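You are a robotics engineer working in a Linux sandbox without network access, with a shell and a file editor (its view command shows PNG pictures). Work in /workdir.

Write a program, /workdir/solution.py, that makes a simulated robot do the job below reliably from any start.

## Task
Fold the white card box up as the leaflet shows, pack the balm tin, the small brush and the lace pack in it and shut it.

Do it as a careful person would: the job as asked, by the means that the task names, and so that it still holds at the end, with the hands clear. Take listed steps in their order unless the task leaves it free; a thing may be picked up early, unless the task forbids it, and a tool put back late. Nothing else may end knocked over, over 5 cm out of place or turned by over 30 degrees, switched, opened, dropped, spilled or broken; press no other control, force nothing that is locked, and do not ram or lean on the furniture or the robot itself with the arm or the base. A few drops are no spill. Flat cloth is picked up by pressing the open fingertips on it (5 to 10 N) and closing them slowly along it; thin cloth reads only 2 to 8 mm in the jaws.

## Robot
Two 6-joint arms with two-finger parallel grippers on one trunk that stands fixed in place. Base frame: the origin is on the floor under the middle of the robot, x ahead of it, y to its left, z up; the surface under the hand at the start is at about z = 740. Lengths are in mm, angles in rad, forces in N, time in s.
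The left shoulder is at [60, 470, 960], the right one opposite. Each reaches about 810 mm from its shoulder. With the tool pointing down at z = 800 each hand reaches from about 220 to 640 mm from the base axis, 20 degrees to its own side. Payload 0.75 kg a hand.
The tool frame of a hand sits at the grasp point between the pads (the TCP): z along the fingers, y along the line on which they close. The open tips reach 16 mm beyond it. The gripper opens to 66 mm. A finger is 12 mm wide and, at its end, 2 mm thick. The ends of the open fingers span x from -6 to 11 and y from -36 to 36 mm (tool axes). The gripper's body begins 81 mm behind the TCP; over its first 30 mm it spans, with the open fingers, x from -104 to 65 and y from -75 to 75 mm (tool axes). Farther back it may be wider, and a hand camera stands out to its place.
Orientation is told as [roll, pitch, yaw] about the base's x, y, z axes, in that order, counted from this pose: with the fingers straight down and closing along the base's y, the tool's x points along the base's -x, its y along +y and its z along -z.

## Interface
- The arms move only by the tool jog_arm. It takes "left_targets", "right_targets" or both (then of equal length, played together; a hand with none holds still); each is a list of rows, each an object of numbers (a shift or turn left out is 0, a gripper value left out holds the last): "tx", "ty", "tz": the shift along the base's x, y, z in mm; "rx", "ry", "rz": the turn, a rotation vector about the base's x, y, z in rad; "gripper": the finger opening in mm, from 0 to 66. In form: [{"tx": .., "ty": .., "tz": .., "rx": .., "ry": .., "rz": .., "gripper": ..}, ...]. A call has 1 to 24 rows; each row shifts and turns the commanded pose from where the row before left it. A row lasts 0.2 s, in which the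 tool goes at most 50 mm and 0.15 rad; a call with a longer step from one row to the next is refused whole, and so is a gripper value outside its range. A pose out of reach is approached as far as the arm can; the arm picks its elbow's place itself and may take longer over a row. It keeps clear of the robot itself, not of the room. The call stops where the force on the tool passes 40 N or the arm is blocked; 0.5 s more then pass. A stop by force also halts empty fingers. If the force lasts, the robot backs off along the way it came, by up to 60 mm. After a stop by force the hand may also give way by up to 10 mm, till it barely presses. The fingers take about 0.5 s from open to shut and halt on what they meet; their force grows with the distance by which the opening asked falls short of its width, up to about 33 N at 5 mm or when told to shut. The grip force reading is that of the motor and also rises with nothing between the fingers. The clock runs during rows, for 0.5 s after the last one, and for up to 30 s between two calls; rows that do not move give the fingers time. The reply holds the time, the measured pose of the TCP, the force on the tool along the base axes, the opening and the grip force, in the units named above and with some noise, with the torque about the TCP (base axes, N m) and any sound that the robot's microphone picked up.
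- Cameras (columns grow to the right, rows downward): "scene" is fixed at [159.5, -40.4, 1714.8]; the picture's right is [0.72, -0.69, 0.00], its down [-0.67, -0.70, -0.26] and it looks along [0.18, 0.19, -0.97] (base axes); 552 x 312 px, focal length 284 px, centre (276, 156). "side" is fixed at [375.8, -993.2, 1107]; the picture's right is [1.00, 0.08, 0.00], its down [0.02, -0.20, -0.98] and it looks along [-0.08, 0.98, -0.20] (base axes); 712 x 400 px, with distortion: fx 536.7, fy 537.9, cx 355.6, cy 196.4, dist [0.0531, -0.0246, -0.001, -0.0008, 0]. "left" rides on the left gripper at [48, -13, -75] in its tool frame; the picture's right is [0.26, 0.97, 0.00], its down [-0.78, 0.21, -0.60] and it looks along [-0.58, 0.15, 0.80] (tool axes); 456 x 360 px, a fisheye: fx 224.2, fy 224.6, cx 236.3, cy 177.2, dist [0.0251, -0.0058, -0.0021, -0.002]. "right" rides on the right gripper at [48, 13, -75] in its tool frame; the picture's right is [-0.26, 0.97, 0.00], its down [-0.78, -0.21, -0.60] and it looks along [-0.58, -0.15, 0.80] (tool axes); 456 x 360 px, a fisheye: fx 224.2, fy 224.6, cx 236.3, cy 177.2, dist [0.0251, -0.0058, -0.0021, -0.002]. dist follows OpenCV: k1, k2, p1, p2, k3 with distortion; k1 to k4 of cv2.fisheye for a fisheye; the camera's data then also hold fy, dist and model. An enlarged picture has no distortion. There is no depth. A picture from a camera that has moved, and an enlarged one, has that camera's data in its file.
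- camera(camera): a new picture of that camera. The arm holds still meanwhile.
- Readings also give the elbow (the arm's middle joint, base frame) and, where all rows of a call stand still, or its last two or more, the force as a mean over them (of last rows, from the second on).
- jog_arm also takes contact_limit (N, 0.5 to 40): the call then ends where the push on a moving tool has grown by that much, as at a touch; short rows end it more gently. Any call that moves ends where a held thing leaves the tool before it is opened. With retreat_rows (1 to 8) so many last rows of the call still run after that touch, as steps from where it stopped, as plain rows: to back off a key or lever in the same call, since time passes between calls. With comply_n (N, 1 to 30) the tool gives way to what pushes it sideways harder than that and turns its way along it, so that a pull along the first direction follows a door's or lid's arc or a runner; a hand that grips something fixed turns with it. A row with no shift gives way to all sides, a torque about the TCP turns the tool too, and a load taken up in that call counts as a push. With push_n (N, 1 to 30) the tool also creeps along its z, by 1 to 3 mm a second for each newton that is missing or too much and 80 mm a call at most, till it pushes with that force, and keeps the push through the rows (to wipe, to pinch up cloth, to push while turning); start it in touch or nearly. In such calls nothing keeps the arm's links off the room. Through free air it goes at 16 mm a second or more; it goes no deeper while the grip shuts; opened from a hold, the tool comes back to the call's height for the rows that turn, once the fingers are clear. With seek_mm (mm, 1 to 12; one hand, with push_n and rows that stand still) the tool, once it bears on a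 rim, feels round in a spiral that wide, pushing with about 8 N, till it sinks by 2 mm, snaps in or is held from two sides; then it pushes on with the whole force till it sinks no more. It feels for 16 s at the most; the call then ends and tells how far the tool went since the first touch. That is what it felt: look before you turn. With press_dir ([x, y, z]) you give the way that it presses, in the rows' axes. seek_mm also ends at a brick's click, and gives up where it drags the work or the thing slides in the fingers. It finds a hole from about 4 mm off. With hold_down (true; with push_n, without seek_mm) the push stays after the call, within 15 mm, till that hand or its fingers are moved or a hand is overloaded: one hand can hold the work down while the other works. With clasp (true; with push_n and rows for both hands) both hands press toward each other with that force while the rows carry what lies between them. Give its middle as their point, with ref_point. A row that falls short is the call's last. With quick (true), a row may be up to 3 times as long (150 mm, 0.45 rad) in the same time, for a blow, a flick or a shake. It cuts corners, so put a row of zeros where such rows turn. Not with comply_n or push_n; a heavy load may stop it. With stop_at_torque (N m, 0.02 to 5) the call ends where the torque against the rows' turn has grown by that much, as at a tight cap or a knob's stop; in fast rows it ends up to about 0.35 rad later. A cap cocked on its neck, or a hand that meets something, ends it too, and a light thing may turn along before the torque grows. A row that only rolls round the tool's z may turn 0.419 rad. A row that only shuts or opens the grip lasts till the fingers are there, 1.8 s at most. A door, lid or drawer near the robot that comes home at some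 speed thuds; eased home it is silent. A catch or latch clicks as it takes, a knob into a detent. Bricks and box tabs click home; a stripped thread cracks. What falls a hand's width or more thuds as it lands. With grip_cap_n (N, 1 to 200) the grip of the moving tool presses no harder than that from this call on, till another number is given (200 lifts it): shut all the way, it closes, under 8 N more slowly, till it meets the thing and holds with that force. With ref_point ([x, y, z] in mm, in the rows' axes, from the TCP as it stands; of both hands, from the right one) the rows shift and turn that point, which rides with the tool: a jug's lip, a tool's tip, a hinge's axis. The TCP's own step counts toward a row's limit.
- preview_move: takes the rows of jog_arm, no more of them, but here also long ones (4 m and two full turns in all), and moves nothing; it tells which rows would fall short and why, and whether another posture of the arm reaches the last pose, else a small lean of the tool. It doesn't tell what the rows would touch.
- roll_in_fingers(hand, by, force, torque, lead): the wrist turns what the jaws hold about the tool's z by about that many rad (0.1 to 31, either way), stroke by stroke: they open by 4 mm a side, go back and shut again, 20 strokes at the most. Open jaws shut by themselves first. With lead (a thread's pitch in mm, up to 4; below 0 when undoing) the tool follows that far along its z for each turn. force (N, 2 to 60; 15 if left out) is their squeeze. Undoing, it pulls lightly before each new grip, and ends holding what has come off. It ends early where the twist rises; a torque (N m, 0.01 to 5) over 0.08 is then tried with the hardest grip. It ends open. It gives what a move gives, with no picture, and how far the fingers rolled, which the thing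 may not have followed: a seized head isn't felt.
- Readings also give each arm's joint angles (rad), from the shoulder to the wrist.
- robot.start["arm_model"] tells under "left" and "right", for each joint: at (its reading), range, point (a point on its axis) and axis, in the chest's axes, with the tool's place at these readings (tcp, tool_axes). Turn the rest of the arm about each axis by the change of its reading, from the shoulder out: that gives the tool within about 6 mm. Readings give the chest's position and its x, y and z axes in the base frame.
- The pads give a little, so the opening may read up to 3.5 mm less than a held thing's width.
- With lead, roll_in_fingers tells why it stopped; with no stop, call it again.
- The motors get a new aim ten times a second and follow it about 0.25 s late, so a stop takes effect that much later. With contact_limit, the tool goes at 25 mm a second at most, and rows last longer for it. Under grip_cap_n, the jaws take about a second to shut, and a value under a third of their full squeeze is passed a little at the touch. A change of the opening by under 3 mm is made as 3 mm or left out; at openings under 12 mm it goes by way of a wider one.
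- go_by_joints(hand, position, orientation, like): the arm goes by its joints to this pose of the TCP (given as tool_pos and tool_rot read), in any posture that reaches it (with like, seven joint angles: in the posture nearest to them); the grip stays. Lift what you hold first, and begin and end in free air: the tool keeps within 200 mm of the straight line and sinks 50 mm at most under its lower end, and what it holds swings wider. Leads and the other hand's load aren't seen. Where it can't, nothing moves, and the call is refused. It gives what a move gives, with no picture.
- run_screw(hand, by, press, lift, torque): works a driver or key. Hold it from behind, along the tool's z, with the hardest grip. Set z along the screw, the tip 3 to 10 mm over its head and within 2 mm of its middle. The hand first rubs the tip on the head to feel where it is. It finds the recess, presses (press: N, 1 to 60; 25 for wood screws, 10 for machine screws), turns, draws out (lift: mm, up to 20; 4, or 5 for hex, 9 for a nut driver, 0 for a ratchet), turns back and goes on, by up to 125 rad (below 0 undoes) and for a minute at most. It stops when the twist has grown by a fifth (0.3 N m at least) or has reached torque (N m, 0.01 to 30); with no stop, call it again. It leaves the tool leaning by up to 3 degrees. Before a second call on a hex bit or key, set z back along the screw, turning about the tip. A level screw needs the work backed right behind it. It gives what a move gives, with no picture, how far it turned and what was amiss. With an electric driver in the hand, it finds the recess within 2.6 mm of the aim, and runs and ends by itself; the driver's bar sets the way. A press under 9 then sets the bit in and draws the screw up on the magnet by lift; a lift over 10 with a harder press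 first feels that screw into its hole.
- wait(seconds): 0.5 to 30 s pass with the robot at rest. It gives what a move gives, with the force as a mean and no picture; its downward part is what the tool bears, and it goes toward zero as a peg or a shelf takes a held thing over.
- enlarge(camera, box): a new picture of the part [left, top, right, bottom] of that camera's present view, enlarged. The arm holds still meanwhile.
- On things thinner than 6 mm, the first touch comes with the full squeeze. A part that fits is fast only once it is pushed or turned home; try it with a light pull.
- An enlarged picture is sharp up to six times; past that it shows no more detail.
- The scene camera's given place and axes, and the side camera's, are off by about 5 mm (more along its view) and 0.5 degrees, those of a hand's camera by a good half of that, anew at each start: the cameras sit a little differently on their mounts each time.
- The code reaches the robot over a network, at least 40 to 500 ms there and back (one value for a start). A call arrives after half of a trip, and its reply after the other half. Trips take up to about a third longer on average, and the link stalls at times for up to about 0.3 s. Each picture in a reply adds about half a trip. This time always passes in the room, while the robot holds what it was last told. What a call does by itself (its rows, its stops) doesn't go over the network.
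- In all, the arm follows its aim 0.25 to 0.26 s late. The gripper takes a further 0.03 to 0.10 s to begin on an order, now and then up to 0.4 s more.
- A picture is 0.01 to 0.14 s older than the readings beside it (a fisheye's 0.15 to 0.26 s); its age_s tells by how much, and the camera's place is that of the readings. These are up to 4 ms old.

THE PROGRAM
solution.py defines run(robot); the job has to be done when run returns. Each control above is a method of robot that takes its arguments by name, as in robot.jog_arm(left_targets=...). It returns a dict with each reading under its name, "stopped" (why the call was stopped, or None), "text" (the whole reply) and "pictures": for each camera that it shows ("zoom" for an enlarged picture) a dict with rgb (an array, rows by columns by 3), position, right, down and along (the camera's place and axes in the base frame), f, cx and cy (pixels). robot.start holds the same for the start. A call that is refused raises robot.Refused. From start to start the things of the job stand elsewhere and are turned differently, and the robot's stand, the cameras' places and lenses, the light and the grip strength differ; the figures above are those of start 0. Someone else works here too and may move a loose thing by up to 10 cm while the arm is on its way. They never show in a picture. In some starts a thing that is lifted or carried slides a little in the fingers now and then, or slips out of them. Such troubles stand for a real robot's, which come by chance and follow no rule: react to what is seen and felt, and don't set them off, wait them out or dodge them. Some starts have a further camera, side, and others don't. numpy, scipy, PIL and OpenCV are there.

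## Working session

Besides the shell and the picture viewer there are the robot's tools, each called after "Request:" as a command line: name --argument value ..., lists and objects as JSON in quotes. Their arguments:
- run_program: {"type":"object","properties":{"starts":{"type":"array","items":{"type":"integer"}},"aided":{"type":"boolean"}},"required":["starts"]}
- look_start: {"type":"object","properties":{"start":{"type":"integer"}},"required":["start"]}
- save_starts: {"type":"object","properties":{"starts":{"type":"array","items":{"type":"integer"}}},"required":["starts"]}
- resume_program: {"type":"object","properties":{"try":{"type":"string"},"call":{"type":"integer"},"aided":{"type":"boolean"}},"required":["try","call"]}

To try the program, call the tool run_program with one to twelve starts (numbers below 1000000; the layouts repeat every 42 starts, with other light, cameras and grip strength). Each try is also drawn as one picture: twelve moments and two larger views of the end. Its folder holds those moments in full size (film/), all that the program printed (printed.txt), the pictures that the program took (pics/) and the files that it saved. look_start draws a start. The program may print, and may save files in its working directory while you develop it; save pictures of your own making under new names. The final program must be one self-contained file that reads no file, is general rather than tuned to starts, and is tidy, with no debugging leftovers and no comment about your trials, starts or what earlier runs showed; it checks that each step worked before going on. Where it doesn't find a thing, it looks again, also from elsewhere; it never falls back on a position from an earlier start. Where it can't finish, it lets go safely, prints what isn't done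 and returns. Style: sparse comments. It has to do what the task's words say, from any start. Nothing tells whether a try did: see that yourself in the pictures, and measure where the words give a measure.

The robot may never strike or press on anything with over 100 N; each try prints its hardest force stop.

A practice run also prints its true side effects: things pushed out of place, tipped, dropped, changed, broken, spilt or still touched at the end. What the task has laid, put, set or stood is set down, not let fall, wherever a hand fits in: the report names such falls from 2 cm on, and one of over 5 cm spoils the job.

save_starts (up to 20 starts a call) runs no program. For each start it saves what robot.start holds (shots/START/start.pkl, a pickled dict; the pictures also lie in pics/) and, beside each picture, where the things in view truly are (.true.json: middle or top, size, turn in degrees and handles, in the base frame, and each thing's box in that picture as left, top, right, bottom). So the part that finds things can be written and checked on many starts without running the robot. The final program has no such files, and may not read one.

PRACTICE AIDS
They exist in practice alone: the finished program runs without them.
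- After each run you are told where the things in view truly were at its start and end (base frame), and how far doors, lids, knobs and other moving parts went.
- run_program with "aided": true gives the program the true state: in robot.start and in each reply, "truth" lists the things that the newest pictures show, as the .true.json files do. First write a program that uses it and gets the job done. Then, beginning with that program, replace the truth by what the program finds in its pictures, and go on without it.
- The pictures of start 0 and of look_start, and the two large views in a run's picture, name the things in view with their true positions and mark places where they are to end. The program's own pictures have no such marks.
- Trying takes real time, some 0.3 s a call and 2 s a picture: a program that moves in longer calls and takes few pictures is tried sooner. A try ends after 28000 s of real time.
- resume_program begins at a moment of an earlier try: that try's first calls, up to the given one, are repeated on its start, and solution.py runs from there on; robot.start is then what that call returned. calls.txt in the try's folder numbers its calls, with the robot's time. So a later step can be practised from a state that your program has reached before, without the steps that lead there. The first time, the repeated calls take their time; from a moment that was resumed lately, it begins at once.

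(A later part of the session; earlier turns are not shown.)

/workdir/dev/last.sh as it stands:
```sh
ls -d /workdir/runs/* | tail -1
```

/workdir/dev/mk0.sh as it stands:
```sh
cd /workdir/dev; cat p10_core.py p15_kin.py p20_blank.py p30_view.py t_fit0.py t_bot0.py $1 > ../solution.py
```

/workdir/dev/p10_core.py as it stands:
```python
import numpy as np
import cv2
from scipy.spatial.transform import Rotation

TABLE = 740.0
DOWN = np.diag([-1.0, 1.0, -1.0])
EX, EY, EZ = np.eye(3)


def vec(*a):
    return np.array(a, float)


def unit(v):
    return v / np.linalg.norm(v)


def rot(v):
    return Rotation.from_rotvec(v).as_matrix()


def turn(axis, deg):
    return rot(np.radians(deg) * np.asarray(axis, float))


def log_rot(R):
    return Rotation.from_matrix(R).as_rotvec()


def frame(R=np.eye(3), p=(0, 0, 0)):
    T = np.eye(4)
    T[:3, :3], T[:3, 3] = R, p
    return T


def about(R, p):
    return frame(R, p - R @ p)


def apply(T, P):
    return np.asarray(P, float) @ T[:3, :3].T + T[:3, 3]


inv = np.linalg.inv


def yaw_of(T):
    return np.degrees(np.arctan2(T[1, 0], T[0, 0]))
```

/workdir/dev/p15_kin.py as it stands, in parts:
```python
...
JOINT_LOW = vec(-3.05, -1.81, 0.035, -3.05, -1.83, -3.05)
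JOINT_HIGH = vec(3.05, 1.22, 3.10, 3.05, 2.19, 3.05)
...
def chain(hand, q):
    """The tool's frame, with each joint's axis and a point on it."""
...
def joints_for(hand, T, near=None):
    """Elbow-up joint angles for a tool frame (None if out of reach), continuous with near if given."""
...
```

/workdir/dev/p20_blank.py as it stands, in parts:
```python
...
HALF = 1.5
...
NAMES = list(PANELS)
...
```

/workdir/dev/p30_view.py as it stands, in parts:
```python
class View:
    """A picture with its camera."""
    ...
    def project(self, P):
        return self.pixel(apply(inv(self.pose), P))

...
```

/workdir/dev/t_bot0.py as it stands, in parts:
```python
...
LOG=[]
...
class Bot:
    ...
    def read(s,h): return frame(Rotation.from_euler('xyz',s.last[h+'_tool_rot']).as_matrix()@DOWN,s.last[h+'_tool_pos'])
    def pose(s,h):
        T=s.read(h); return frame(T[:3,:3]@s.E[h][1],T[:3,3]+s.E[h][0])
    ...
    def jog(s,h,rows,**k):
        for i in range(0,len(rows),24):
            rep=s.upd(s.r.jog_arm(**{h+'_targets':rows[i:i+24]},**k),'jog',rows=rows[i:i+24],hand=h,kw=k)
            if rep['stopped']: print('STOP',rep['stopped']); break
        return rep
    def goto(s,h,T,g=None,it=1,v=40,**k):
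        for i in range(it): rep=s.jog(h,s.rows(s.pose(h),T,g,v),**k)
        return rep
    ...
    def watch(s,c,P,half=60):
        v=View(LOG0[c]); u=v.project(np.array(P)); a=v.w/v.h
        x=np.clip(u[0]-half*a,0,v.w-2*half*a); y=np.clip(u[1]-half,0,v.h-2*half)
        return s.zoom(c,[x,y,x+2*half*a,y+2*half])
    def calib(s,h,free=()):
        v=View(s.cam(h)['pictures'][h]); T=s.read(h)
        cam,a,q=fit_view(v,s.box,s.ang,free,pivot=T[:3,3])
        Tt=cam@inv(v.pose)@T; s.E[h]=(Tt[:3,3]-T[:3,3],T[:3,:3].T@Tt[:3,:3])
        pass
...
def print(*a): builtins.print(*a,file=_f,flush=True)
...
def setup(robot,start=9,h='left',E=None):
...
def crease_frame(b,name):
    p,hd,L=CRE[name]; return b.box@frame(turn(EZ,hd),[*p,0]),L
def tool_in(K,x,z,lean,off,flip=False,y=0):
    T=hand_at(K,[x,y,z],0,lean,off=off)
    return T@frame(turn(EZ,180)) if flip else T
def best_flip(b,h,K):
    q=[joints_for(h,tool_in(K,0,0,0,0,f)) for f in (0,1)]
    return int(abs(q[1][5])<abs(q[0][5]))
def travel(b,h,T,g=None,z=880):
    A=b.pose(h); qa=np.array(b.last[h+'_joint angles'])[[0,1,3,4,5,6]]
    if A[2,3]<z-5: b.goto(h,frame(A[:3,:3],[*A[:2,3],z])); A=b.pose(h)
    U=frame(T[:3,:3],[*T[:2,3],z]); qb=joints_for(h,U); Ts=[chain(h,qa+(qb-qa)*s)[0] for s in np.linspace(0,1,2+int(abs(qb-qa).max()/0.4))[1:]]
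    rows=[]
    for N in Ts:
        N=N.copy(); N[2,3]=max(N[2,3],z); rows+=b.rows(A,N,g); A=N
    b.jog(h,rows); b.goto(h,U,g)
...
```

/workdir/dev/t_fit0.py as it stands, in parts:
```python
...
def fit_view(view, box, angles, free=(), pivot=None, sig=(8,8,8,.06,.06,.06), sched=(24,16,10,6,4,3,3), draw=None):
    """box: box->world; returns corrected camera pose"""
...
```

```bash
cd /workdir/dev; cat >> t_bot0.py <<'E'
def pinch3(b,name,N=16,cap=6,step=1.0,top=16,amax=16,lean=-2.4,h='left',cam='side',far=True):
    K,L=crease_frame(b,name); f=best_flip(b,h,K); at=apply(inv(b.box),apply(K,[-L,0,5])); s=-1 if f else 1
    a=min(63-L*np.cos(np.radians(b.ang[name])),amax)
    def S():
        b.watch(cam,apply(b.box,at),30); K2,_=crease_frame(b,name); T=inv(K2)@b.pose(h); w=b.last[h+'_width']
        return '(%.1f %.1f w%.1f g%.0f F%.0f)'%(np.degrees(np.arctan2(-T[0,2],-T[2,2])),b.ang[name],w,b.last[h+'_grasp_force'],b.last[h+'_ft_force'][2])
    T=tool_in(K,a,50,lean,33,f)
    if far: travel(b,h,T,66)
    b.goto(h,T,66,it=2); b.calib(h); b.E[h][0][2]+=2.5
    b.goto(h,tool_in(K,a,6,lean,33,f),it=3)
    for k in range(14):
        b.jog(h,[{'tz':-1.5}])
        if b.last[h+'_ft_force'][2]>N: break
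    b.jog(h,[{'gripper':0}],grip_cap_n=cap); out=[S()]
    for i in range(int(top/step)):
        w=b.last[h+'_width']; tip=apply(b.pose(h),[0,s*w/2,16]); r=np.radians(step)*K[:3,1]
        dz=float(np.clip((b.last[h+'_ft_force'][2]-N)/4,-1.5,1.5))
        b.jog(h,[dict(rx=r[0],ry=r[1],rz=r[2],tz=dz)],ref_point=[float(x) for x in tip-b.pose(h)[:3,3]]); out.append(S())
        if b.last[h+'_width']<w-6: break
    w=b.last[h+'_width']; g=min(66,w+15); u=-b.pose(h)[:3,1]*s*(g-w)/2+[0,0,8]
    b.jog(h,[dict(tx=u[0],ty=u[1],tz=u[2],gripper=g)]); b.jog(h,[{'tz':25}]); S()
    print(f'#{len(LOG)-1}',name,'cap',cap,'N',N,out[0],'..',*out[-4:],'rest',b.ang[name])
E
cat > e16.py <<'E'
def run(robot):
    b,W,path=setup(robot); h='left'
    for name,amax in (('sideR',16),('wingL',20),('inner',16)):
        for i,(cap,N) in enumerate(((4,16),(6,16),(8,18),(10,20),(13,22))):
            pinch3(b,name,N,cap,1.5,18,amax,far=i==0)
            if b.ang[name]>2.5: break
E
sh mk0.sh e16.py
```

```text
(no output)
```

Request:
resume_program --try "015_start9" --call 116 --aided true

```text
start 9: the program ran to its end; ended at 598 s after 485 calls; force stops 0; side effects: none; picture: runs/020_start9/film.png
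truly, at the start (base frame, mm): white card box middle [471.0, 230.0, 741.0], turned 15.0 degrees; balm tin middle [405.0, -40.0, 750.0], turned 173.0 degrees; white card box inside top [471.0, 232.0, 743.0], turned 15.0 degrees; small brush middle [304.0, 63.0, 750.0], turned -100.0 degrees; lace pack middle [547.0, -58.0, 749.0], turned -156.0 degrees; white card box back wall middle [447.0, 323.0, 741.0], turned to -0.0 degrees (shut 90.0, open 0.0); white card box left back ear middle [335.0, 293.0, 741.0], turned to 0.0 degrees (shut 90.0, open 0.0); white card box left side middle [359.0, 200.0, 741.0], turned to 0.0 degrees (shut 90.0, open 0.0); white card box lid middle [423.0, 411.0, 741.0], turned to -0.0 degrees (shut 90.0, open 0.0); white card box left lid wing middle [321.0, 387.0, 741.0], turned to 0.0 degrees (shut 90.0, open 0.0); white card box right back ear middle [559.0, 352.0, 741.0], turned to 0.0 degrees (shut 90.0, open 0.0); white card box front wall middle [496.0, 137.0, 741.0], turned to -0.0 degrees (shut 90.0, open 0.0); white card box left front ear middle [384.0, 106.0, 741.0], turned to -0.0 degrees (shut 90.0, open 0.0); white card box right side middle [584.0, 260.0, 741.0], turned to 0.0 degrees (shut 90.0, open 0.0); white card box right lid wing middle [525.0, 441.0, 741.0], turned to 0.0 degrees (shut 90.0, open 0.0); white card box wall top middle [503.0, 110.0, 741.0], turned to -0.0 degrees (shut 90.0, open 0.0)
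truly, at the end (base frame, mm): white card box middle [483.0, 263.0, 742.0], turned 8.0 degrees; balm tin middle [405.0, -40.0, 750.0], turned 173.0 degrees; white card box inside top [483.0, 265.0, 743.0], turned 8.0 degrees; small brush middle [304.0, 63.0, 750.0], turned -100.0 degrees; lace pack middle [547.0, -58.0, 749.0], turned -156.0 degrees; white card box inner wall middle [504.0, 113.0, 742.0], turned to -0.3 degrees (shut 90.0, open 0.0); white card box wall top middle [500.0, 140.0, 742.0], turned to 0.4 degrees (shut 90.0, open 0.0); white card box front wall middle [496.0, 168.0, 742.0], turned to -0.0 degrees (shut 90.0, open 0.0); white card box left front ear middle [399.0, 154.0, 765.0], turned to -6.5 degrees (shut 90.0, open 0.0); white card box right front ear middle [611.0, 183.0, 742.0], turned to 0.1 degrees (shut 90.0, open 0.0); white card box left side middle [389.0, 251.0, 766.0], turned to 81.9 degrees (shut 90.0, open 0.0); white card box right side middle [598.0, 279.0, 742.0], turned to 0.1 degrees (shut 90.0, open 0.0); white card box back wall middle [470.0, 359.0, 741.0], turned to 0.0 degrees (shut 90.0, open 0.0); white card box left back ear middle [373.0, 345.0, 765.0], turned to -6.8 degrees (shut 90.0, open 0.0); white card box right back ear middle [585.0, 374.0, 742.0], turned to 0.3 degrees (shut 90.0, open 0.0); box leaflet middle [804.0, 167.0, 873.0], turned -90.0 degrees
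truly, parts that move: white card box back wall turns from 90 (shut) to 0 (open) degrees: -0 at the start, -0.2 to 0.1 on the way, 0 at the end; white card box left back ear turns from 90 (shut) to 0 (open) degrees: 0 at the start, -6.8 to 0 on the way, -6.8 at the end; white card box left side turns from 90 (shut) to 0 (open) degrees: 0 at the start, 0 to 82.8 on the way, 81.9 at the end; white card box lid turns from 90 (shut) to 0 (open) degrees: -0 at the start, -0.1 to 0.1 on the way, 0.1 at the end; white card box left lid wing turns from 90 (shut) to 0 (open) degrees: 0 at the start, 0 to 24.3 on the way, 6.8 at the end; white card box right back ear turns from 90 (shut) to 0 (open) degrees: 0 at the start, 0 to 0.8 on the way, 0.3 at the end; white card box front wall turns from 90 (shut) to 0 (open) degrees: -0 at the start, -0.2 to 0.2 on the way, -0 at the end; white card box left front ear turns from 90 (shut) to 0 (open) degrees: -0 at the start, -6.5 to -0 on the way, -6.5 at the end
```

```bash
cd /workdir; cat $(sh dev/last.sh)/out.txt
```

```text
#44 sideR cap 4 N 16 (-1.7 0.5 w62.2 g4 F17) .. (6.9 0.8 w61.7 g2 F18) (8.8 0.8 w61.4 g1 F16) (9.9 0.8 w61.4 g2 F18) (11.9 0.8 w55.0 g1 F11) rest 0.8
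#77 sideR cap 6 N 16 (-2.4 0.8 w63.7 g7 F17) .. (1.9 6.6 w63.5 g6 F16) (3.3 7.6 w63.5 g6 F18) (5.5 0.1 w58.1 g2 F15) (7.0 0.2 w46.8 g2 F14) rest 0.2
#108 sideR cap 8 N 18 (-2.0 0.3 w61.7 g8 F20) .. (-0.8 1.8 w61.7 g8 F20) (0.8 4.0 w61.6 g7 F20) (2.0 5.5 w61.4 g8 F19) (3.9 0.4 w53.4 g2 F17) rest 0.4
#145 sideR cap 10 N 20 (-1.7 0.7 w63.2 g9 F20) .. (2.5 6.4 w62.9 g9 F21) (4.0 8.3 w62.8 g8 F20) (5.6 0.1 w62.6 g8 F22) (7.4 0.1 w49.6 g2 F19) rest 0.1
#180 sideR cap 13 N 22 (-1.3 0.8 w60.2 g12 F20) .. (1.5 4.5 w60.1 g12 F20) (2.9 6.2 w60.0 g11 F21) (4.6 8.2 w59.9 g11 F20) (6.6 0.2 w40.9 g2 F19) rest 0.3
#201 wingL cap 4 N 16 (-2.2 0.2 w62.9 g3 F25) .. (-2.2 0.2 w62.9 g3 F25) (-1.4 0.2 w56.4 g5 F12) rest 0.2
#231 wingL cap 6 N 16 (-2.3 0.2 w64.2 g4 F24) .. (3.2 6.8 w58.8 g5 F15) (4.7 9.0 w58.7 g5 F15) (6.0 10.9 w58.6 g5 F14) (7.4 0.1 w48.0 g1 F10) rest 0.4
#271 wingL cap 8 N 18 (-2.2 0.4 w62.3 g5 F22) .. (10.3 17.9 w57.4 g6 F19) (12.2 20.7 w57.2 g4 F18) (13.5 22.5 w56.9 g9 F17) (14.8 24.3 w56.8 g8 F19) rest 6.8
#302 inner cap 4 N 16 (-2.3 -0.0 w59.8 g3 F16) .. (-1.0 0.7 w59.8 g4 F16) (0.7 1.3 w59.8 g4 F18) (2.3 2.2 w59.6 g3 F16) (4.1 1.3 w48.7 g2 F15) rest 1.2
#348 inner cap 6 N 16 (-1.9 1.2 w58.6 g5 F16) .. (11.8 8.7 w57.6 g6 F16) (13.4 9.7 w57.5 g5 F13) (14.9 10.5 w57.4 g5 F17) (16.5 11.3 w57.4 g4 F16) rest -0.2
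#394 inner cap 8 N 18 (-2.1 -0.1 w61.7 g7 F19) .. (11.8 8.5 w60.6 g9 F17) (13.3 9.4 w60.5 g8 F18) (14.5 10.1 w60.4 g8 F17) (16.2 11.2 w60.2 g7 F18) rest -0.2
#438 inner cap 10 N 20 (-1.9 -0.2 w61.1 g9 F17) .. (11.8 8.3 w60.2 g7 F20) (13.8 9.5 w59.9 g10 F20) (15.0 10.2 w59.8 g10 F20) (16.7 11.2 w59.6 g9 F20) rest -0.2
#485 inner cap 13 N 22 (-2.0 -0.3 w57.7 g12 F19) .. (11.7 8.1 w56.8 g12 F21) (13.1 8.9 w56.8 g12 F22) (14.7 9.8 w56.5 g11 F22) (16.4 10.9 w56.4 g11 F23) rest -0.3
```

```bash
cd /workdir/dev; python3 - <<'E'
s=open('t_bot0.py').read()
s=s.replace("""return '(%.1f %.1f w%.1f g%.0f F%.0f)'%(np.degrees(np.arctan2(-T[0,2],-T[2,2])),b.ang[name],w,b.last[h+'_grasp_force'],b.last[h+'_ft_force'][2])""","""return '(%.1f %.1f w%.1f g%.0f F%.0f %.0f T%.2f)'%(np.degrees(np.arctan2(-T[0,2],-T[2,2])),b.ang[name],w,b.last[h+'_grasp_force'],b.last[h+'_ft_force'][2],K[:3,0]@b.last[h+'_ft_force'],K[:3,1]@b.last[h+'_wrist_torque'])""")
s=s.replace("b.jog(h,[{'gripper':0}],grip_cap_n=cap); out=[S()]","out=[S()]; b.jog(h,[{'gripper':0}],grip_cap_n=cap); out+=[S()]")
s=s.replace("out[0],'..',*out[-4:]","*out[:8],'..',*out[8:][-2:]")
open('t_bot0.py','w').write(s)
E
cat > e17.py <<'E'
def run(robot):
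    b,W,path=setup(robot); h='left'
    for i,lean in enumerate((-0.5,-3.2,-4,-5)):
        pinch3(b,'sideR',18,10,2.0,24,16,lean,far=i==0)
        if b.ang['sideR']>2.5: break
    for i,lean in enumerate((-5,-4,-3)):
        pinch3(b,'wingR',18,10,2.0,24,20,lean,far=i==0)
        if b.ang['wingR']>2.5: break
E
sh mk0.sh e17.py
```

```text
(no output)
```

Request:
resume_program --try "015_start9" --call 116 --aided true

```text
start 9: the program ran to its end; ended at 316 s after 197 calls; force stops 0; side effects: none; picture: runs/021_start9/film.png
truly, at the start (base frame, mm): white card box middle [471.0, 230.0, 741.0], turned 15.0 degrees; balm tin middle [405.0, -40.0, 750.0], turned 173.0 degrees; white card box inside top [471.0, 232.0, 743.0], turned 15.0 degrees; small brush middle [304.0, 63.0, 750.0], turned -100.0 degrees; lace pack middle [547.0, -58.0, 749.0], turned -156.0 degrees; white card box back wall middle [447.0, 323.0, 741.0], turned to -0.0 degrees (shut 90.0, open 0.0); white card box left back ear middle [335.0, 293.0, 741.0], turned to 0.0 degrees (shut 90.0, open 0.0); white card box left side middle [359.0, 200.0, 741.0], turned to 0.0 degrees (shut 90.0, open 0.0); white card box lid middle [423.0, 411.0, 741.0], turned to -0.0 degrees (shut 90.0, open 0.0); white card box left lid wing middle [321.0, 387.0, 741.0], turned to 0.0 degrees (shut 90.0, open 0.0); white card box right back ear middle [559.0, 352.0, 741.0], turned to 0.0 degrees (shut 90.0, open 0.0); white card box front wall middle [496.0, 137.0, 741.0], turned to -0.0 degrees (shut 90.0, open 0.0); white card box left front ear middle [384.0, 106.0, 741.0], turned to -0.0 degrees (shut 90.0, open 0.0); white card box right side middle [584.0, 260.0,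 741.0], turned to 0.0 degrees (shut 90.0, open 0.0); white card box right lid wing middle [525.0, 441.0, 741.0], turned to 0.0 degrees (shut 90.0, open 0.0); white card box wall top middle [503.0, 110.0, 741.0], turned to -0.0 degrees (shut 90.0, open 0.0)
truly, at the end (base frame, mm): white card box middle [462.0, 269.0, 742.0], turned 5.0 degrees; balm tin middle [405.0, -40.0, 750.0], turned 173.0 degrees; white card box inside top [462.0, 270.0, 743.0], turned 5.0 degrees; small brush middle [304.0, 63.0, 750.0], turned -100.0 degrees; lace pack middle [547.0, -58.0, 749.0], turned -156.0 degrees; white card box right lid wing middle [551.0, 467.0, 745.0], turned to 12.4 degrees (shut 90.0, open 0.0); white card box lid middle [446.0, 455.0, 741.0], turned to 0.0 degrees (shut 90.0, open 0.0); white card box right back ear middle [569.0, 373.0, 745.0], turned to 0.6 degrees (shut 90.0, open 0.0); white card box lid flap middle [439.0, 541.0, 742.0], turned to 0.4 degrees (shut 90.0, open 0.0); white card box back wall middle [454.0, 364.0, 742.0], turned to -0.0 degrees (shut 90.0, open 0.0); white card box left lid wing middle [341.0, 450.0, 742.0], turned to 0.2 degrees (shut 90.0, open 0.0); white card box right side middle [577.0, 278.0, 745.0], turned to 8.1 degrees (shut 90.0, open 0.0); white card box left back ear middle [356.0, 356.0, 765.0], turned to -6.8 degrees (shut 90.0, open 0.0); white card box left side middle [367.0, 261.0, 766.0], turned to 82.3 degrees (shut 90.0, open 0.0); white card box right front ear middle [585.0, 181.0, 745.0], turned to 0.2 degrees (shut 90.0, open 0.0); white card box front wall middle [470.0, 173.0, 742.0], turned to 0.0 degrees (shut 90.0, open 0.0)
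truly, parts that move: white card box back wall turns from 90 (shut) to 0 (open) degrees: -0 at the start, -0.1 to 0.1 on the way, -0 at the end; white card box left back ear turns from 90 (shut) to 0 (open) degrees: 0 at the start, -6.8 to 0 on the way, -6.8 at the end; white card box left side turns from 90 (shut) to 0 (open) degrees: 0 at the start, 0 to 82.8 on the way, 82.3 at the end; white card box lid turns from 90 (shut) to 0 (open) degrees: -0 at the start, -0.1 to 0.1 on the way, 0 at the end; white card box left lid wing turns from 90 (shut) to 0 (open) degrees: 0 at the start, 0 to 0.2 on the way, 0.2 at the end; white card box right back ear turns from 90 (shut) to 0 (open) degrees: 0 at the start, 0 to 0.8 on the way, 0.6 at the end; white card box front wall turns from 90 (shut) to 0 (open) degrees: -0 at the start, -0 to 0.2 on the way, 0 at the end; white card box left front ear turns from 90 (shut) to 0 (open) degrees: -0 at the start, -6.5 to -0 on the way, -6.5 at the end
```

```bash
cd /workdir; cat $(sh dev/last.sh)/out.txt
```

```text
#27 sideR cap 10 N 18 (-0.6 0.4 w66.0 g1 F19 2 T-0.94) (-0.4 0.5 w65.4 g8 F17 3 T-0.86) (1.4 0.2 w55.7 g3 F18 -1 T-0.88) .. rest 0.2
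#67 sideR cap 10 N 18 (-2.8 0.1 w66.0 g0 F18 11 T-0.82) (-2.9 0.1 w59.8 g8 F17 11 T-0.61) (-1.0 2.5 w59.6 g10 F18 0 T-0.95) (1.2 5.3 w59.5 g9 F18 -1 T-0.98) (3.4 8.0 w59.4 g9 F18 -0 T-1.01) (5.1 10.1 w59.3 g8 F20 1 T-1.13) (7.4 12.9 w59.2 g8 F19 1 T-1.08) (9.6 15.6 w58.8 g9 F17 -2 T-1.07) .. (11.4 17.2 w58.8 g9 F18 2 T-1.07) (13.9 1.8 w46.1 g1 F12 0 T-0.49) rest 1.8
#113 sideR cap 10 N 18 (-4.6 1.5 w63.4 g0 F19 22 T0.51) (-3.5 1.6 w52.8 g9 F15 2 T-0.66) (-2.1 3.1 w52.8 g9 F16 -3 T-0.78) (0.2 5.6 w52.7 g9 F15 -2 T-0.85) (2.3 7.9 w52.6 g8 F15 -2 T-0.88) (4.2 10.0 w52.6 g8 F17 -0 T-0.91) (6.5 12.6 w52.4 g8 F17 0 T-0.93) (8.4 14.5 w52.2 g10 F18 -1 T-0.97) .. (19.2 24.0 w46.3 g9 F16 -2 T-0.77) (21.4 26.2 w46.3 g10 F17 -1 T-0.73) rest 8.0
#153 wingR cap 10 N 18 (-4.6 0.5 w64.1 g0 F20 13 T0.17) (-3.8 0.5 w47.0 g9 F15 -2 T-0.66) (-2.0 2.6 w47.0 g8 F16 -4 T-0.74) (-0.1 4.9 w47.0 g8 F18 -3 T-0.79) (2.2 7.5 w46.9 g8 F17 -4 T-0.77) (4.0 9.7 w46.8 g10 F17 -2 T-0.84) (6.0 12.0 w46.6 g9 F18 0 T-0.93) (7.9 14.3 w46.6 g8 F18 0 T-0.92) .. (11.7 17.2 w46.4 g8 F20 2 T-0.98) (13.9 2.2 w33.4 g1 F13 1 T-0.52) rest 2.3
#197 wingR cap 10 N 18 (-3.5 2.3 w64.3 g0 F19 11 T0.18) (-3.1 2.3 w55.4 g9 F16 1 T-0.68) (-1.7 4.2 w55.3 g8 F17 -1 T-0.87) (0.5 7.4 w55.2 g9 F21 1 T-0.98) (2.5 10.0 w55.1 g9 F21 0 T-1.02) (4.5 13.0 w55.0 g10 F18 0 T-1.05) (6.5 15.5 w54.7 g9 F20 1 T-1.09) (8.5 18.5 w54.5 g8 F20 -0 T-1.08) .. (18.9 31.6 w51.6 g5 F14 1 T-0.77) (20.9 12.4 w25.0 g0 F7 1 T-0.17) rest 12.4
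```

```bash
cd /workdir/dev; cat > p40_arm.py <<'E'
TIP = 16.0


def stance(K, at, lean=0.0, pitch=0.0, side=0.0):
    """Fingertip frame, closing along K's x and leaning toward it; the point side mm along the jaws is put at at."""
    R = turn(EY, lean) @ turn(EX, pitch) @ turn(EZ, -90) @ DOWN
    return K @ frame(R, vec(*at) - side * R[:, 1])


def flipped(T, flip=True):
    return T @ frame(turn(EZ, 180)) if flip else T


def between(A, B, share):
    R = rot(share * log_rot(B[:3, :3] @ A[:3, :3].T)) @ A[:3, :3]
    return frame(R, A[:3, 3] + share * (B[:3, 3] - A[:3, 3]))


def gap(A, B):
    return np.linalg.norm(B[:3, 3] - A[:3, 3]), np.degrees(np.linalg.norm(log_rot(B[:3, :3] @ A[:3, :3].T)))


class Arm:
    """One arm. Its poses are frames midway between the fingertips, with the readings' errors taken out."""

    def __init__(self, robot, hand):
        self.robot, self.hand = robot, hand
        self.shift, self.twist, self.mount = np.zeros(3), np.eye(3), np.zeros(3)
        self.note(robot.start)

    def note(self, reply):
        def get(key):
            return np.array(reply[f"{self.hand}_{key}"], float)
        self.read = frame(Rotation.from_euler("xyz", get("tool_rot")).as_matrix() @ DOWN, get("tool_pos"))
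        self.joints = get("joint angles")[[0, 1, 3, 4, 5, 6]]
        self.force, self.torque = get("ft_force"), get("wrist_torque")
        self.width, self.squeeze = float(get("width")), float(get("grasp_force"))

    @property
    def pose(self):
        return frame(p=self.shift) @ self.read @ frame(p=TIP * EZ) @ frame(self.twist)

    def raw(self, T):
        return frame(p=-self.shift) @ T @ frame(self.twist.T) @ frame(p=-TIP * EZ)

    def solve(self, T, near=None):
        return joints_for(self.hand, self.raw(T), near)

    def send(self, rows, **options):
        for i in range(0, len(rows), 24):
            reply = self.robot.jog_arm(**{self.hand + "_targets": rows[i:i + 24]}, **options)
            self.note(reply)
            if reply["stopped"]:
                return False
        return True

    def play(self, poses, grips=None, start=None, step=40.0, swing=7.5, **options):
        """Through these poses in one go, counted from start (else from where the hand is)."""
        A, rows = self.pose if start is None else start, []
        for i, B in enumerate(poses):
            far, angle = gap(A, B)
            count = int(max(far / step, angle / swing)) + 1
            stops = [self.raw(between(A, B, k / count)) for k in range(count + 1)]
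            for P, Q in zip(stops, stops[1:]):
                move = [*(Q[:3, 3] - P[:3, 3]), *log_rot(Q[:3, :3] @ P[:3, :3].T)]
                rows.append(dict(zip(("tx", "ty", "tz", "rx", "ry", "rz"), map(float, move))))
                if grips is not None and grips[i] is not None:
                    rows[-1]["gripper"] = float(np.clip(grips[i], 0, 66))
            A = B
        return self.send(rows, **options)

    def go(self, T, grip=None, within=1.5, tries=4, **options):
        """To a pose in free air, correcting till it is there."""
        for _ in range(tries):
            if not self.play([T], [grip], **options):
                return False
            far, angle = gap(self.pose, T)
            if far < within and angle < within / 2:
                break
        return gap(self.pose, T)[0] < max(8, within)

    def nudge(self, by, grip=None, **options):
        return self.play([frame(p=by) @ self.pose], [grip], **options)

    def grip(self, width, cap=200):
        return self.send([{"gripper": float(width)}], grip_cap_n=cap)

    def strain(self, poses):
        """How awkward a run of poses is for the joints; inf if it can't be done."""
        q, worst, way = None, 0.0, 0.0
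        for T in poses:
            last, q = q, self.solve(T, q)
            if q is None:
                return np.inf
            room = min((q - JOINT_LOW).min(), (JOINT_HIGH - q).min())
            if room < 0.03 or q[2] > 2.95:
                return np.inf
            worst = max(worst, 0.35 - room, 0.4 - q[4])
            way += 0 if last is None else abs(q - last).max()
        return 10 * worst + 0.3 * way

    def travel(self, T, grip=None, height=TABLE + 130):
        """Up, across by the joints' way, and down to T."""
        A = self.pose
        height = max(height, T[2, 3])
        poses = [frame(p=max(0, height - A[2, 3]) * EZ) @ A]
        top = frame(p=(height - T[2, 3]) * EZ) @ T
        start, end = self.solve(poses[0], self.joints), self.solve(top)
        if start is not None and end is not None:
            count = int(abs(end - start).max() / 0.35) + 1
            for k in range(1, count):
                R = chain(self.hand, start + (end - start) * k / count)[0][:3, :3] @ self.twist
                poses.append(frame(R, between(poses[0], top, k / count)[:3, 3]))
        return self.play(poses + [top], [None] + [grip] * len(poses)) and self.go(T, grip, 4)

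    def press(self, force, most=12.0):
        """Down in small steps till the reading has that force."""
        while self.force[2] < force and most > 0:
            step = float(np.clip((force - self.force[2]) / 5, 0.7, 1.6))
            most -= step
            if not self.send([{"tz": -step}]):
                return False
        return self.force[2] >= force


E
cat > p70_fold.py <<'E'
# name: where along the crease the fingers work, heading toward the parent, width of the panel
CREASES = {"sideL": ((-91.5, 0), 0, 49.5), "sideR": ((91.5, 0), 180, 49.5), "inner": ((0, -123.5), 90, 51.5),
           "front": ((0, -71.5), 90, 53.0), "flap": ((0, 253.6), -90, 40.4),
           "wingL": ((-87.2, 200), 0, 41.3), "wingR": ((87.2, 200), 180, 41.3)}


def on_panel(reach, angle):
    return vec(-reach * np.cos(np.radians(angle)), 0, reach * np.sin(np.radians(angle)))


class Folder:
    def __init__(self, arm, box):
        self.arm, self.box = arm, box

    def crease_frame(self, name):
        at, heading, _ = CREASES[name]
        return self.box.pose @ frame(turn(EZ, heading), (*at, 0))

    def angle(self, name):
        return self.box.angles[name] + (self.box.angles["top"] if name == "inner" else 0)

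    def plan_hand(self, name, lean):
        """Which way round the hand works at a crease, and the pitch that keeps the wrist from lying straight."""
        K, best = self.crease_frame(name), (np.inf, False, 0)
        for flip in (False, True):
            view = (inv(self.box.pose) @ flipped(stance(K, (0, 0, 0)), flip))
            away = view[:2, 0] @ unit(vec(0, 60) - view[:2, 3])
            for pitch in (0, -0.5, 0.5):
                poses = [flipped(stance(K, (0, 0, 10), a, a * pitch), flip) for a in np.linspace(0, lean, 5)]
                best = min(best, (self.arm.strain(poses) + 0.5 * away + abs(pitch), flip, pitch))
        return best[1:]

    def hover(self, name, flip):
        for _ in range(2):
            T = flipped(stance(self.crease_frame(name), (-18, 0, 85)), flip)
            far, angle = gap(self.arm.pose, T)
            if far > 90 or angle > 60:
                self.arm.travel(T, 66)
            else:
                self.arm.go(T, 66, 5, 2)
            self.box.look(self.arm, name)
            if gap(self.arm.pose, flipped(stance(self.crease_frame(name), (-18, 0, 85)), flip))[0] < 25:
                break

    def pinch(self, name, flip, pitch, lean=36.0):
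        """One tip pins the parent, the other carries the panel's edge up as the hand tilts."""
        arm, K, width = self.arm, self.crease_frame(name), CREASES[name][2]
        inside, first = min(17.0, 60.5 + on_panel(width, self.angle(name))[0]), -3.6

        def hand(z, a, opening):
            return flipped(stance(K, (inside, 0, z), a, max(a, 0) * pitch, opening / 2), flip)
        arm.play([hand(45, first, 66)])
        arm.go(hand(7, first, 66), within=1.2)
        arm.press(15)
        trace("pressed", arm, name)
        arm.grip(0, 10)
        trace("pinched", arm, name)
        for a, b in zip(*[np.linspace(first, lean, 4)[k:] for k in (0, 1)]):
            opening, ease = arm.width, np.clip((arm.force[2] - 17) / 4, -2, 2)
            arm.play([hand(ease, b, opening)], start=hand(0, a, opening), swing=2.7)
            trace("tilted", arm, name)
            if arm.width < opening - 16:
                break
        wider = min(66.0, arm.width + 16)
        outward = -flipped(arm.pose, flip)[:3, 1] * (wider - arm.width) / 2
        arm.nudge(outward + 8 * EZ, wider)
        arm.nudge(40 * EZ, 66)

    def fold_over(self, name, flip, pitch, limit):
        """Takes a panel that stands a little open between the jaws, rights it and sweeps it over."""
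        arm, K, width, angle = self.arm, self.crease_frame(name), CREASES[name][2], self.angle(name)
        edge = on_panel(width, angle)

        def hand(at, lean=0.0, side=0.0):
            return flipped(stance(K, at, lean, max(lean, 0) * pitch, side), flip)
        arm.play([hand((edge[0] / 2, 0, edge[2] + 20), -3)])
        arm.go(hand((edge[0] / 2, 0, 3.0), -3), within=1.2)
        arm.grip(0, 8)
        trace("forked", arm, name)
        depth = edge[2] - 2
        for a in np.linspace(angle, 90, 5)[1:]:
            edge = on_panel(width, a)
            arm.play([hand((edge[0] + depth / np.tan(np.radians(a)) / 2, 0, edge[2] - depth))], step=4)
            trace("raised", arm, name)
        reach = width - max(depth, 18)
        arm.play([hand(on_panel(reach, 90 + a), a) for a in (0, 10, 20, 30)], [5] * 4, swing=5)
        trace("leant", arm, name)
        arm.play([hand(on_panel(width - 12, 122), 30, -3)], [5], step=4)
        arm.play([hand(on_panel(width - 12, 124), 30 - k * 5, -3 - k * 3.5) for k in range(1, 7)], [6 + 7 * k for k in range(1, 7)])
        trace("opened", arm, name)
        for a in np.linspace(124, limit, 5)[1:]:
            at = on_panel(width - 12 - (a - 124) * 0.15, a) + on_panel(HALF, a - 90)
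            arm.play([hand(at, -2, -24)], step=4)
            trace("swept", arm, name)
            if arm.force[2] > 13:
                break
        arm.press(14, 6)
        trace("flat", arm, name)
        arm.play([hand(on_panel(width - 12, a), 0, -24) for a in np.arange(limit - 20, 70, -20)] + [hand((-15, 0, 70), 0, -24)], step=10)


E
cat > t_dev.py <<'E'
import pickle, builtins, atexit, os
np.set_printoptions(precision=1, suppress=True, linewidth=200)
LOG=[]; TRUE={'ang':{n:0.0 for n in NAMES[1:]},'things':{}}; DEV={}
_f=open('out.txt','w')
def say(*a): builtins.print(*a,file=_f,flush=True)
def save(): pickle.dump(LOG,open('log.pkl','wb'))
atexit.register(save)
SHORT={'white card box '+k:v for k,v in {'back wall':'back','lid':'lid','lid flap':'flap','front wall':'front','wall top':'top','inner wall':'inner','left side':'sideL','right side':'sideR','left front ear':'fearL','right front ear':'fearR','left back ear':'bearL','right back ear':'bearR','left lid wing':'wingL','right lid wing':'wingR'}.items()}
class Spy:
    def __init__(s,robot,start,base=0):
        s.r=robot; s.start=robot.start; s.Refused=robot.Refused; DEV.update(spy=s,base=base); s.take('start',{},robot.start)
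        DEV['pics']=pickle.load(open(f'/workdir/shots/{start}/start.pkl','rb'))['pictures'] if start is not None else robot.start['pictures']
    def take(s,name,k,rep):
        for t in rep.get('truth') or []:
            TRUE['things'][t['name']]=t
            if t['name'] in SHORT: TRUE['ang'][SHORT[t['name']]]=t['now']
            if t['name']=='white card box': TRUE['pose']=frame(turn(EZ,t['yaw']),[*t['centre'][:2],741.5]); TRUE['tb']=(*t['centre'],t['yaw'],t['tilt'])
        LOG.append((name,dict({x:y for x,y in rep.items() if x!='text'},kw=k,pictures=rep.get('pictures',{}),true=dict(pose=TRUE.get('pose'),ang=dict(TRUE['ang']),tb=TRUE.get('tb')))))
        if rep.get('stopped'): say(f'#{len(LOG)-1} STOP',rep['stopped'][:90])
        return rep
    def __getattr__(s,name): return lambda **k: s.take(name,k,getattr(s.r,name)(**k))
def watch(P,half=55,c='side'):
    v=View(DEV['pics'][c]); u=v.project(np.array(P)); a=v.w/v.h
    x=np.clip(u[0]-half*a,0,v.w-2*half*a); y=np.clip(u[1]-half,0,v.h-2*half)
    return DEV['spy'].enlarge(camera=c,box=[int(t) for t in (x,y,x+2*half*a,y+2*half)])
def trace(tag,arm,name=None):
    if tag in DEV.get('mute',()) or DEV.get('quiet'): return
    watch(arm.pose[:3,3],DEV.get('half',55),DEV.get('cam','side')); B=TRUE['pose']
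    if name in CREASES: B=B@frame(turn(EZ,CREASES[name][1]),(*CREASES[name][0],0))
    T=inv(B)@arm.pose; A=TRUE['ang']; last=DEV.get('last',{})
    ch=' '.join(f'{k}={v:.0f}' for k,v in A.items() if abs(v-last.get(k,0))>1.5 or k==name); DEV['last']={k:(v if abs(v-last.get(k,0))>1.5 else last.get(k,0)) for k,v in A.items()}
    say(f'#{len(LOG)-1}',tag,T[:3,3],'w%.1f g%.0f Fz%.0f'%(arm.width,arm.squeeze,arm.force[2]),'|',ch,'|',*['%.0f'%x for x in TRUE['tb']])
class TrueBox:
    def __init__(s): watch([450,250,760],100); s.sync()
    def sync(s): s.pose=TRUE['pose'].copy(); s.angles=dict(TRUE['ang'])
    def look(s,arm,name=None):
        watch(apply(s.pose,[0,50,20]),80); rep=DEV['spy'].camera(camera=arm.hand); arm.note(rep); s.sync()
        v=View(rep['pictures'][arm.hand]); T=arm.read
        cam,a,q=fit_view(v,s.pose,s.angles,(),pivot=T[:3,3])
        Tt=cam@inv(v.pose)@T@frame(p=TIP*EZ-DEV.get('mount',vec(0,0,2.5))); arm.twist=T[:3,:3].T@Tt[:3,:3]; arm.shift=Tt[:3,3]-apply(T,TIP*EZ)
        if name: say(f'#{len(LOG)-1} call {DEV["base"]+len(LOG)-1} look',name,' '.join(f'{k}={v:.0f}' for k,v in s.angles.items() if abs(v)>2),*['%.0f'%x for x in TRUE['tb']],'fit',q['n'],q['inl'],arm.shift)
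def begin(robot,start=9,base=0):
    r=Spy(robot,start,base); arm=Arm(r,'left'); arm.twist=rot(np.radians([-0.6,1.3,4.2])); box=TrueBox(); return r,arm,box,Folder(arm,box)
E
cat > mk.sh <<'E'
cd /workdir/dev; cat p10_core.py p15_kin.py p20_blank.py p30_view.py p40_arm.py p70_fold.py t_fit0.py t_dev.py $1 > ../solution.py
E
cat > e18.py <<'E'
def run(robot):
    r,arm,box,F=begin(robot,9,116)
    for name,limit in (('sideR',140),):
        flip,pitch=F.plan_hand(name,36); say(flip,pitch)
        for k in range(4):
            F.hover(name,flip)
            if F.angle(name)>20: break
            F.pinch(name,flip,pitch)
        F.fold_over(name,flip,pitch,limit); F.hover(name,flip)
E
sh mk.sh e18.py
```

```text
(no output)
```

Request:
resume_program --try "015_start9" --call 116 --aided true

```text
start 9: the program crashed; ended at 135 s after 6 calls; force stops 0; side effects: none; picture: runs/022_start9/film.png
truly, at the start (base frame, mm): white card box middle [471.0, 230.0, 741.0], turned 15.0 degrees; balm tin middle [405.0, -40.0, 750.0], turned 173.0 degrees; white card box inside top [471.0, 232.0, 743.0], turned 15.0 degrees; small brush middle [304.0, 63.0, 750.0], turned -100.0 degrees; lace pack middle [547.0, -58.0, 749.0], turned -156.0 degrees; white card box back wall middle [447.0, 323.0, 741.0], turned to -0.0 degrees (shut 90.0, open 0.0); white card box left back ear middle [335.0, 293.0, 741.0], turned to 0.0 degrees (shut 90.0, open 0.0); white card box left side middle [359.0, 200.0, 741.0], turned to 0.0 degrees (shut 90.0, open 0.0); white card box lid middle [423.0, 411.0, 741.0], turned to -0.0 degrees (shut 90.0, open 0.0); white card box left lid wing middle [321.0, 387.0, 741.0], turned to 0.0 degrees (shut 90.0, open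 0.0); white card box right back ear middle [559.0, 352.0, 741.0], turned to 0.0 degrees (shut 90.0, open 0.0); white card box front wall middle [496.0, 137.0, 741.0], turned to -0.0 degrees (shut 90.0, open 0.0); white card box left front ear middle [384.0, 106.0, 741.0], turned to -0.0 degrees (shut 90.0, open 0.0); white card box right side middle [584.0, 260.0, 741.0], turned to 0.0 degrees (shut 90.0, open 0.0); white card box right lid wing middle [525.0, 441.0, 741.0], turned to 0.0 degrees (shut 90.0, open 0.0); white card box wall top middle [503.0, 110.0, 741.0], turned to -0.0 degrees (shut 90.0, open 0.0)
truly, at the end (base frame, mm): white card box middle [450.0, 268.0, 742.0], turned 7.0 degrees; balm tin middle [405.0, -40.0, 750.0], turned 173.0 degrees; white card box inside top [450.0, 270.0, 743.0], turned 7.0 degrees; small brush middle [304.0, 63.0, 750.0], turned -100.0 degrees; lace pack middle [547.0, -58.0, 749.0], turned -156.0 degrees; white card box right side middle [565.0, 282.0, 742.0], turned to 0.5 degrees (shut 90.0, open 0.0); white card box right back ear middle [554.0, 377.0, 742.0], turned to 0.8 degrees (shut 90.0, open 0.0); white card box right front ear middle [576.0, 185.0, 742.0], turned to 0.3 degrees (shut 90.0, open 0.0); white card box back wall middle [439.0, 364.0, 742.0], turned to 0.0 degrees (shut 90.0, open 0.0); white card box front wall middle [461.0, 173.0, 742.0], turned to 0.1 degrees (shut 90.0, open 0.0); white card box wall top middle [464.0, 145.0, 742.0], turned to 0.0 degrees (shut 90.0, open 0.0); white card box inner wall middle [467.0, 118.0, 742.0], turned to 0.0 degrees (shut 90.0, open 0.0); white card box right lid wing middle [532.0, 470.0, 742.0], turned to 0.5 degrees (shut 90.0, open 0.0);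 white card box left side middle [356.0, 257.0, 766.0], turned to 82.8 degrees (shut 90.0, open 0.0); white card box lid middle [428.0, 454.0, 742.0], turned to -0.0 degrees (shut 90.0, open 0.0); white card box left back ear middle [341.0, 352.0, 765.0], turned to -6.8 degrees (shut 90.0, open 0.0)
truly, parts that move: white card box back wall turns from 90 (shut) to 0 (open) degrees: -0 at the start, -0 to -0 on the way, 0 at the end; white card box left back ear turns from 90 (shut) to 0 (open) degrees: 0 at the start, -6.8 to 0 on the way, -6.8 at the end; white card box left side turns from 90 (shut) to 0 (open) degrees: 0 at the start, 0 to 82.8 on the way, 82.8 at the end; white card box lid turns from 90 (shut) to 0 (open) degrees: -0 at the start, -0 to -0 on the way, -0 at the end; white card box left lid wing turns from 90 (shut) to 0 (open) degrees: 0 at the start, 0 to 0 on the way, 0 at the end; white card box right back ear turns from 90 (shut) to 0 (open) degrees: 0 at the start, 0 to 0.8 on the way, 0.8 at the end; white card box front wall turns from 90 (shut) to 0 (open) degrees: -0 at the start, -0 to 0.1 on the way, 0.1 at the end; white card box left front ear turns from 90 (shut) to 0 (open) degrees: -0 at the start, -6.5 to -0 on the way, -6.5 at the end
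Traceback (most recent call last):
  File "solution.py", line 599, in run
    F.hover(name,flip)
    ~~~~~~~^^^^^^^^^^^
  File "solution.py", line 413, in hover
    self.box.look(self.arm, name)
    ~~~~~~~~~~~~~^^^^^^^^^^^^^^^^
  File "solution.py", line 587, in look
    watch(apply(s.pose,[0,50,20]),80); rep=DEV['spy'].camera(camera=arm.hand); arm.note(rep); s.sync()
                                                                               ~~~~~~~~^^^^^
  File "solution.py", line 281, in note
    self.read = frame(Rotation.from_euler("xyz", get("tool_rot")).as_matrix() @ DOWN, get("tool_pos"))
                                                 ~~~^^^^^^^^^^^^
  File "solution.py", line 280, in get
    return np.array(reply[f"{self.hand}_{key}"], float)
                    ~~~~~^^^^^^^^^^^^^^^^^^^^^^
KeyError: 'left_tool_rot'
```

```bash
cd /workdir; cat $(sh dev/last.sh)/out.txt
```

```text
True -0.5
```

```bash
cd /workdir; ls; ls dev; cat dev/mk.sh; wc -l dev/*.py
```

```text
dev
geo.py
pics
runs
shots
solution.py
start0
base0.py
d1.py
d2.py
d3.py
d_col.py
d_lay.py
d_sys.py
e1.py
e10.py
e11.py
e12.py
e13.py
e14.py
e15.py
e16.py
e17.py
e18.py
e2.py
e3.py
e4.py
e5.py
e6.py
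e7.py
e8.py
e9.py
last.sh
mk.sh
mk0.sh
mont.py
p10_core.py
p15_kin.py
p20_blank.py
p30_view.py
p40_arm.py
p70_fold.py
plot.py
rect.py
show.py
t_bot0.py
t_dev.py
t_fit0.py
cd /workdir/dev; cat p10_core.py p15_kin.py p20_blank.py p30_view.py p40_arm.py p70_fold.py t_fit0.py t_dev.py $1 > ../solution.py
   40 dev/base0.py
   14 dev/d1.py
   16 dev/d2.py
    8 dev/d3.py
    9 dev/d_col.py
   25 dev/d_lay.py
   14 dev/d_sys.py
   18 dev/e1.py
   17 dev/e10.py
   22 dev/e11.py
    7 dev/e12.py
    5 dev/e13.py
   10 dev/e14.py
   10 dev/e15.py
    6 dev/e16.py
    8 dev/e17.py
    9 dev/e18.py
   16 dev/e2.py
   19 dev/e3.py
   12 dev/e4.py
   19 dev/e5.py
   29 dev/e6.py
   25 dev/e7.py
   26 dev/e8.py
    8 dev/e9.py
   13 dev/mont.py
   50 dev/p10_core.py
   44 dev/p15_kin.py
  102 dev/p20_blank.py
   51 dev/p30_view.py
  125 dev/p40_arm.py
  101 dev/p70_fold.py
    8 dev/plot.py
   20 dev/rect.py
    8 dev/show.py
  167 dev/t_bot0.py
   43 dev/t_dev.py
   77 dev/t_fit0.py
 1201 total
```

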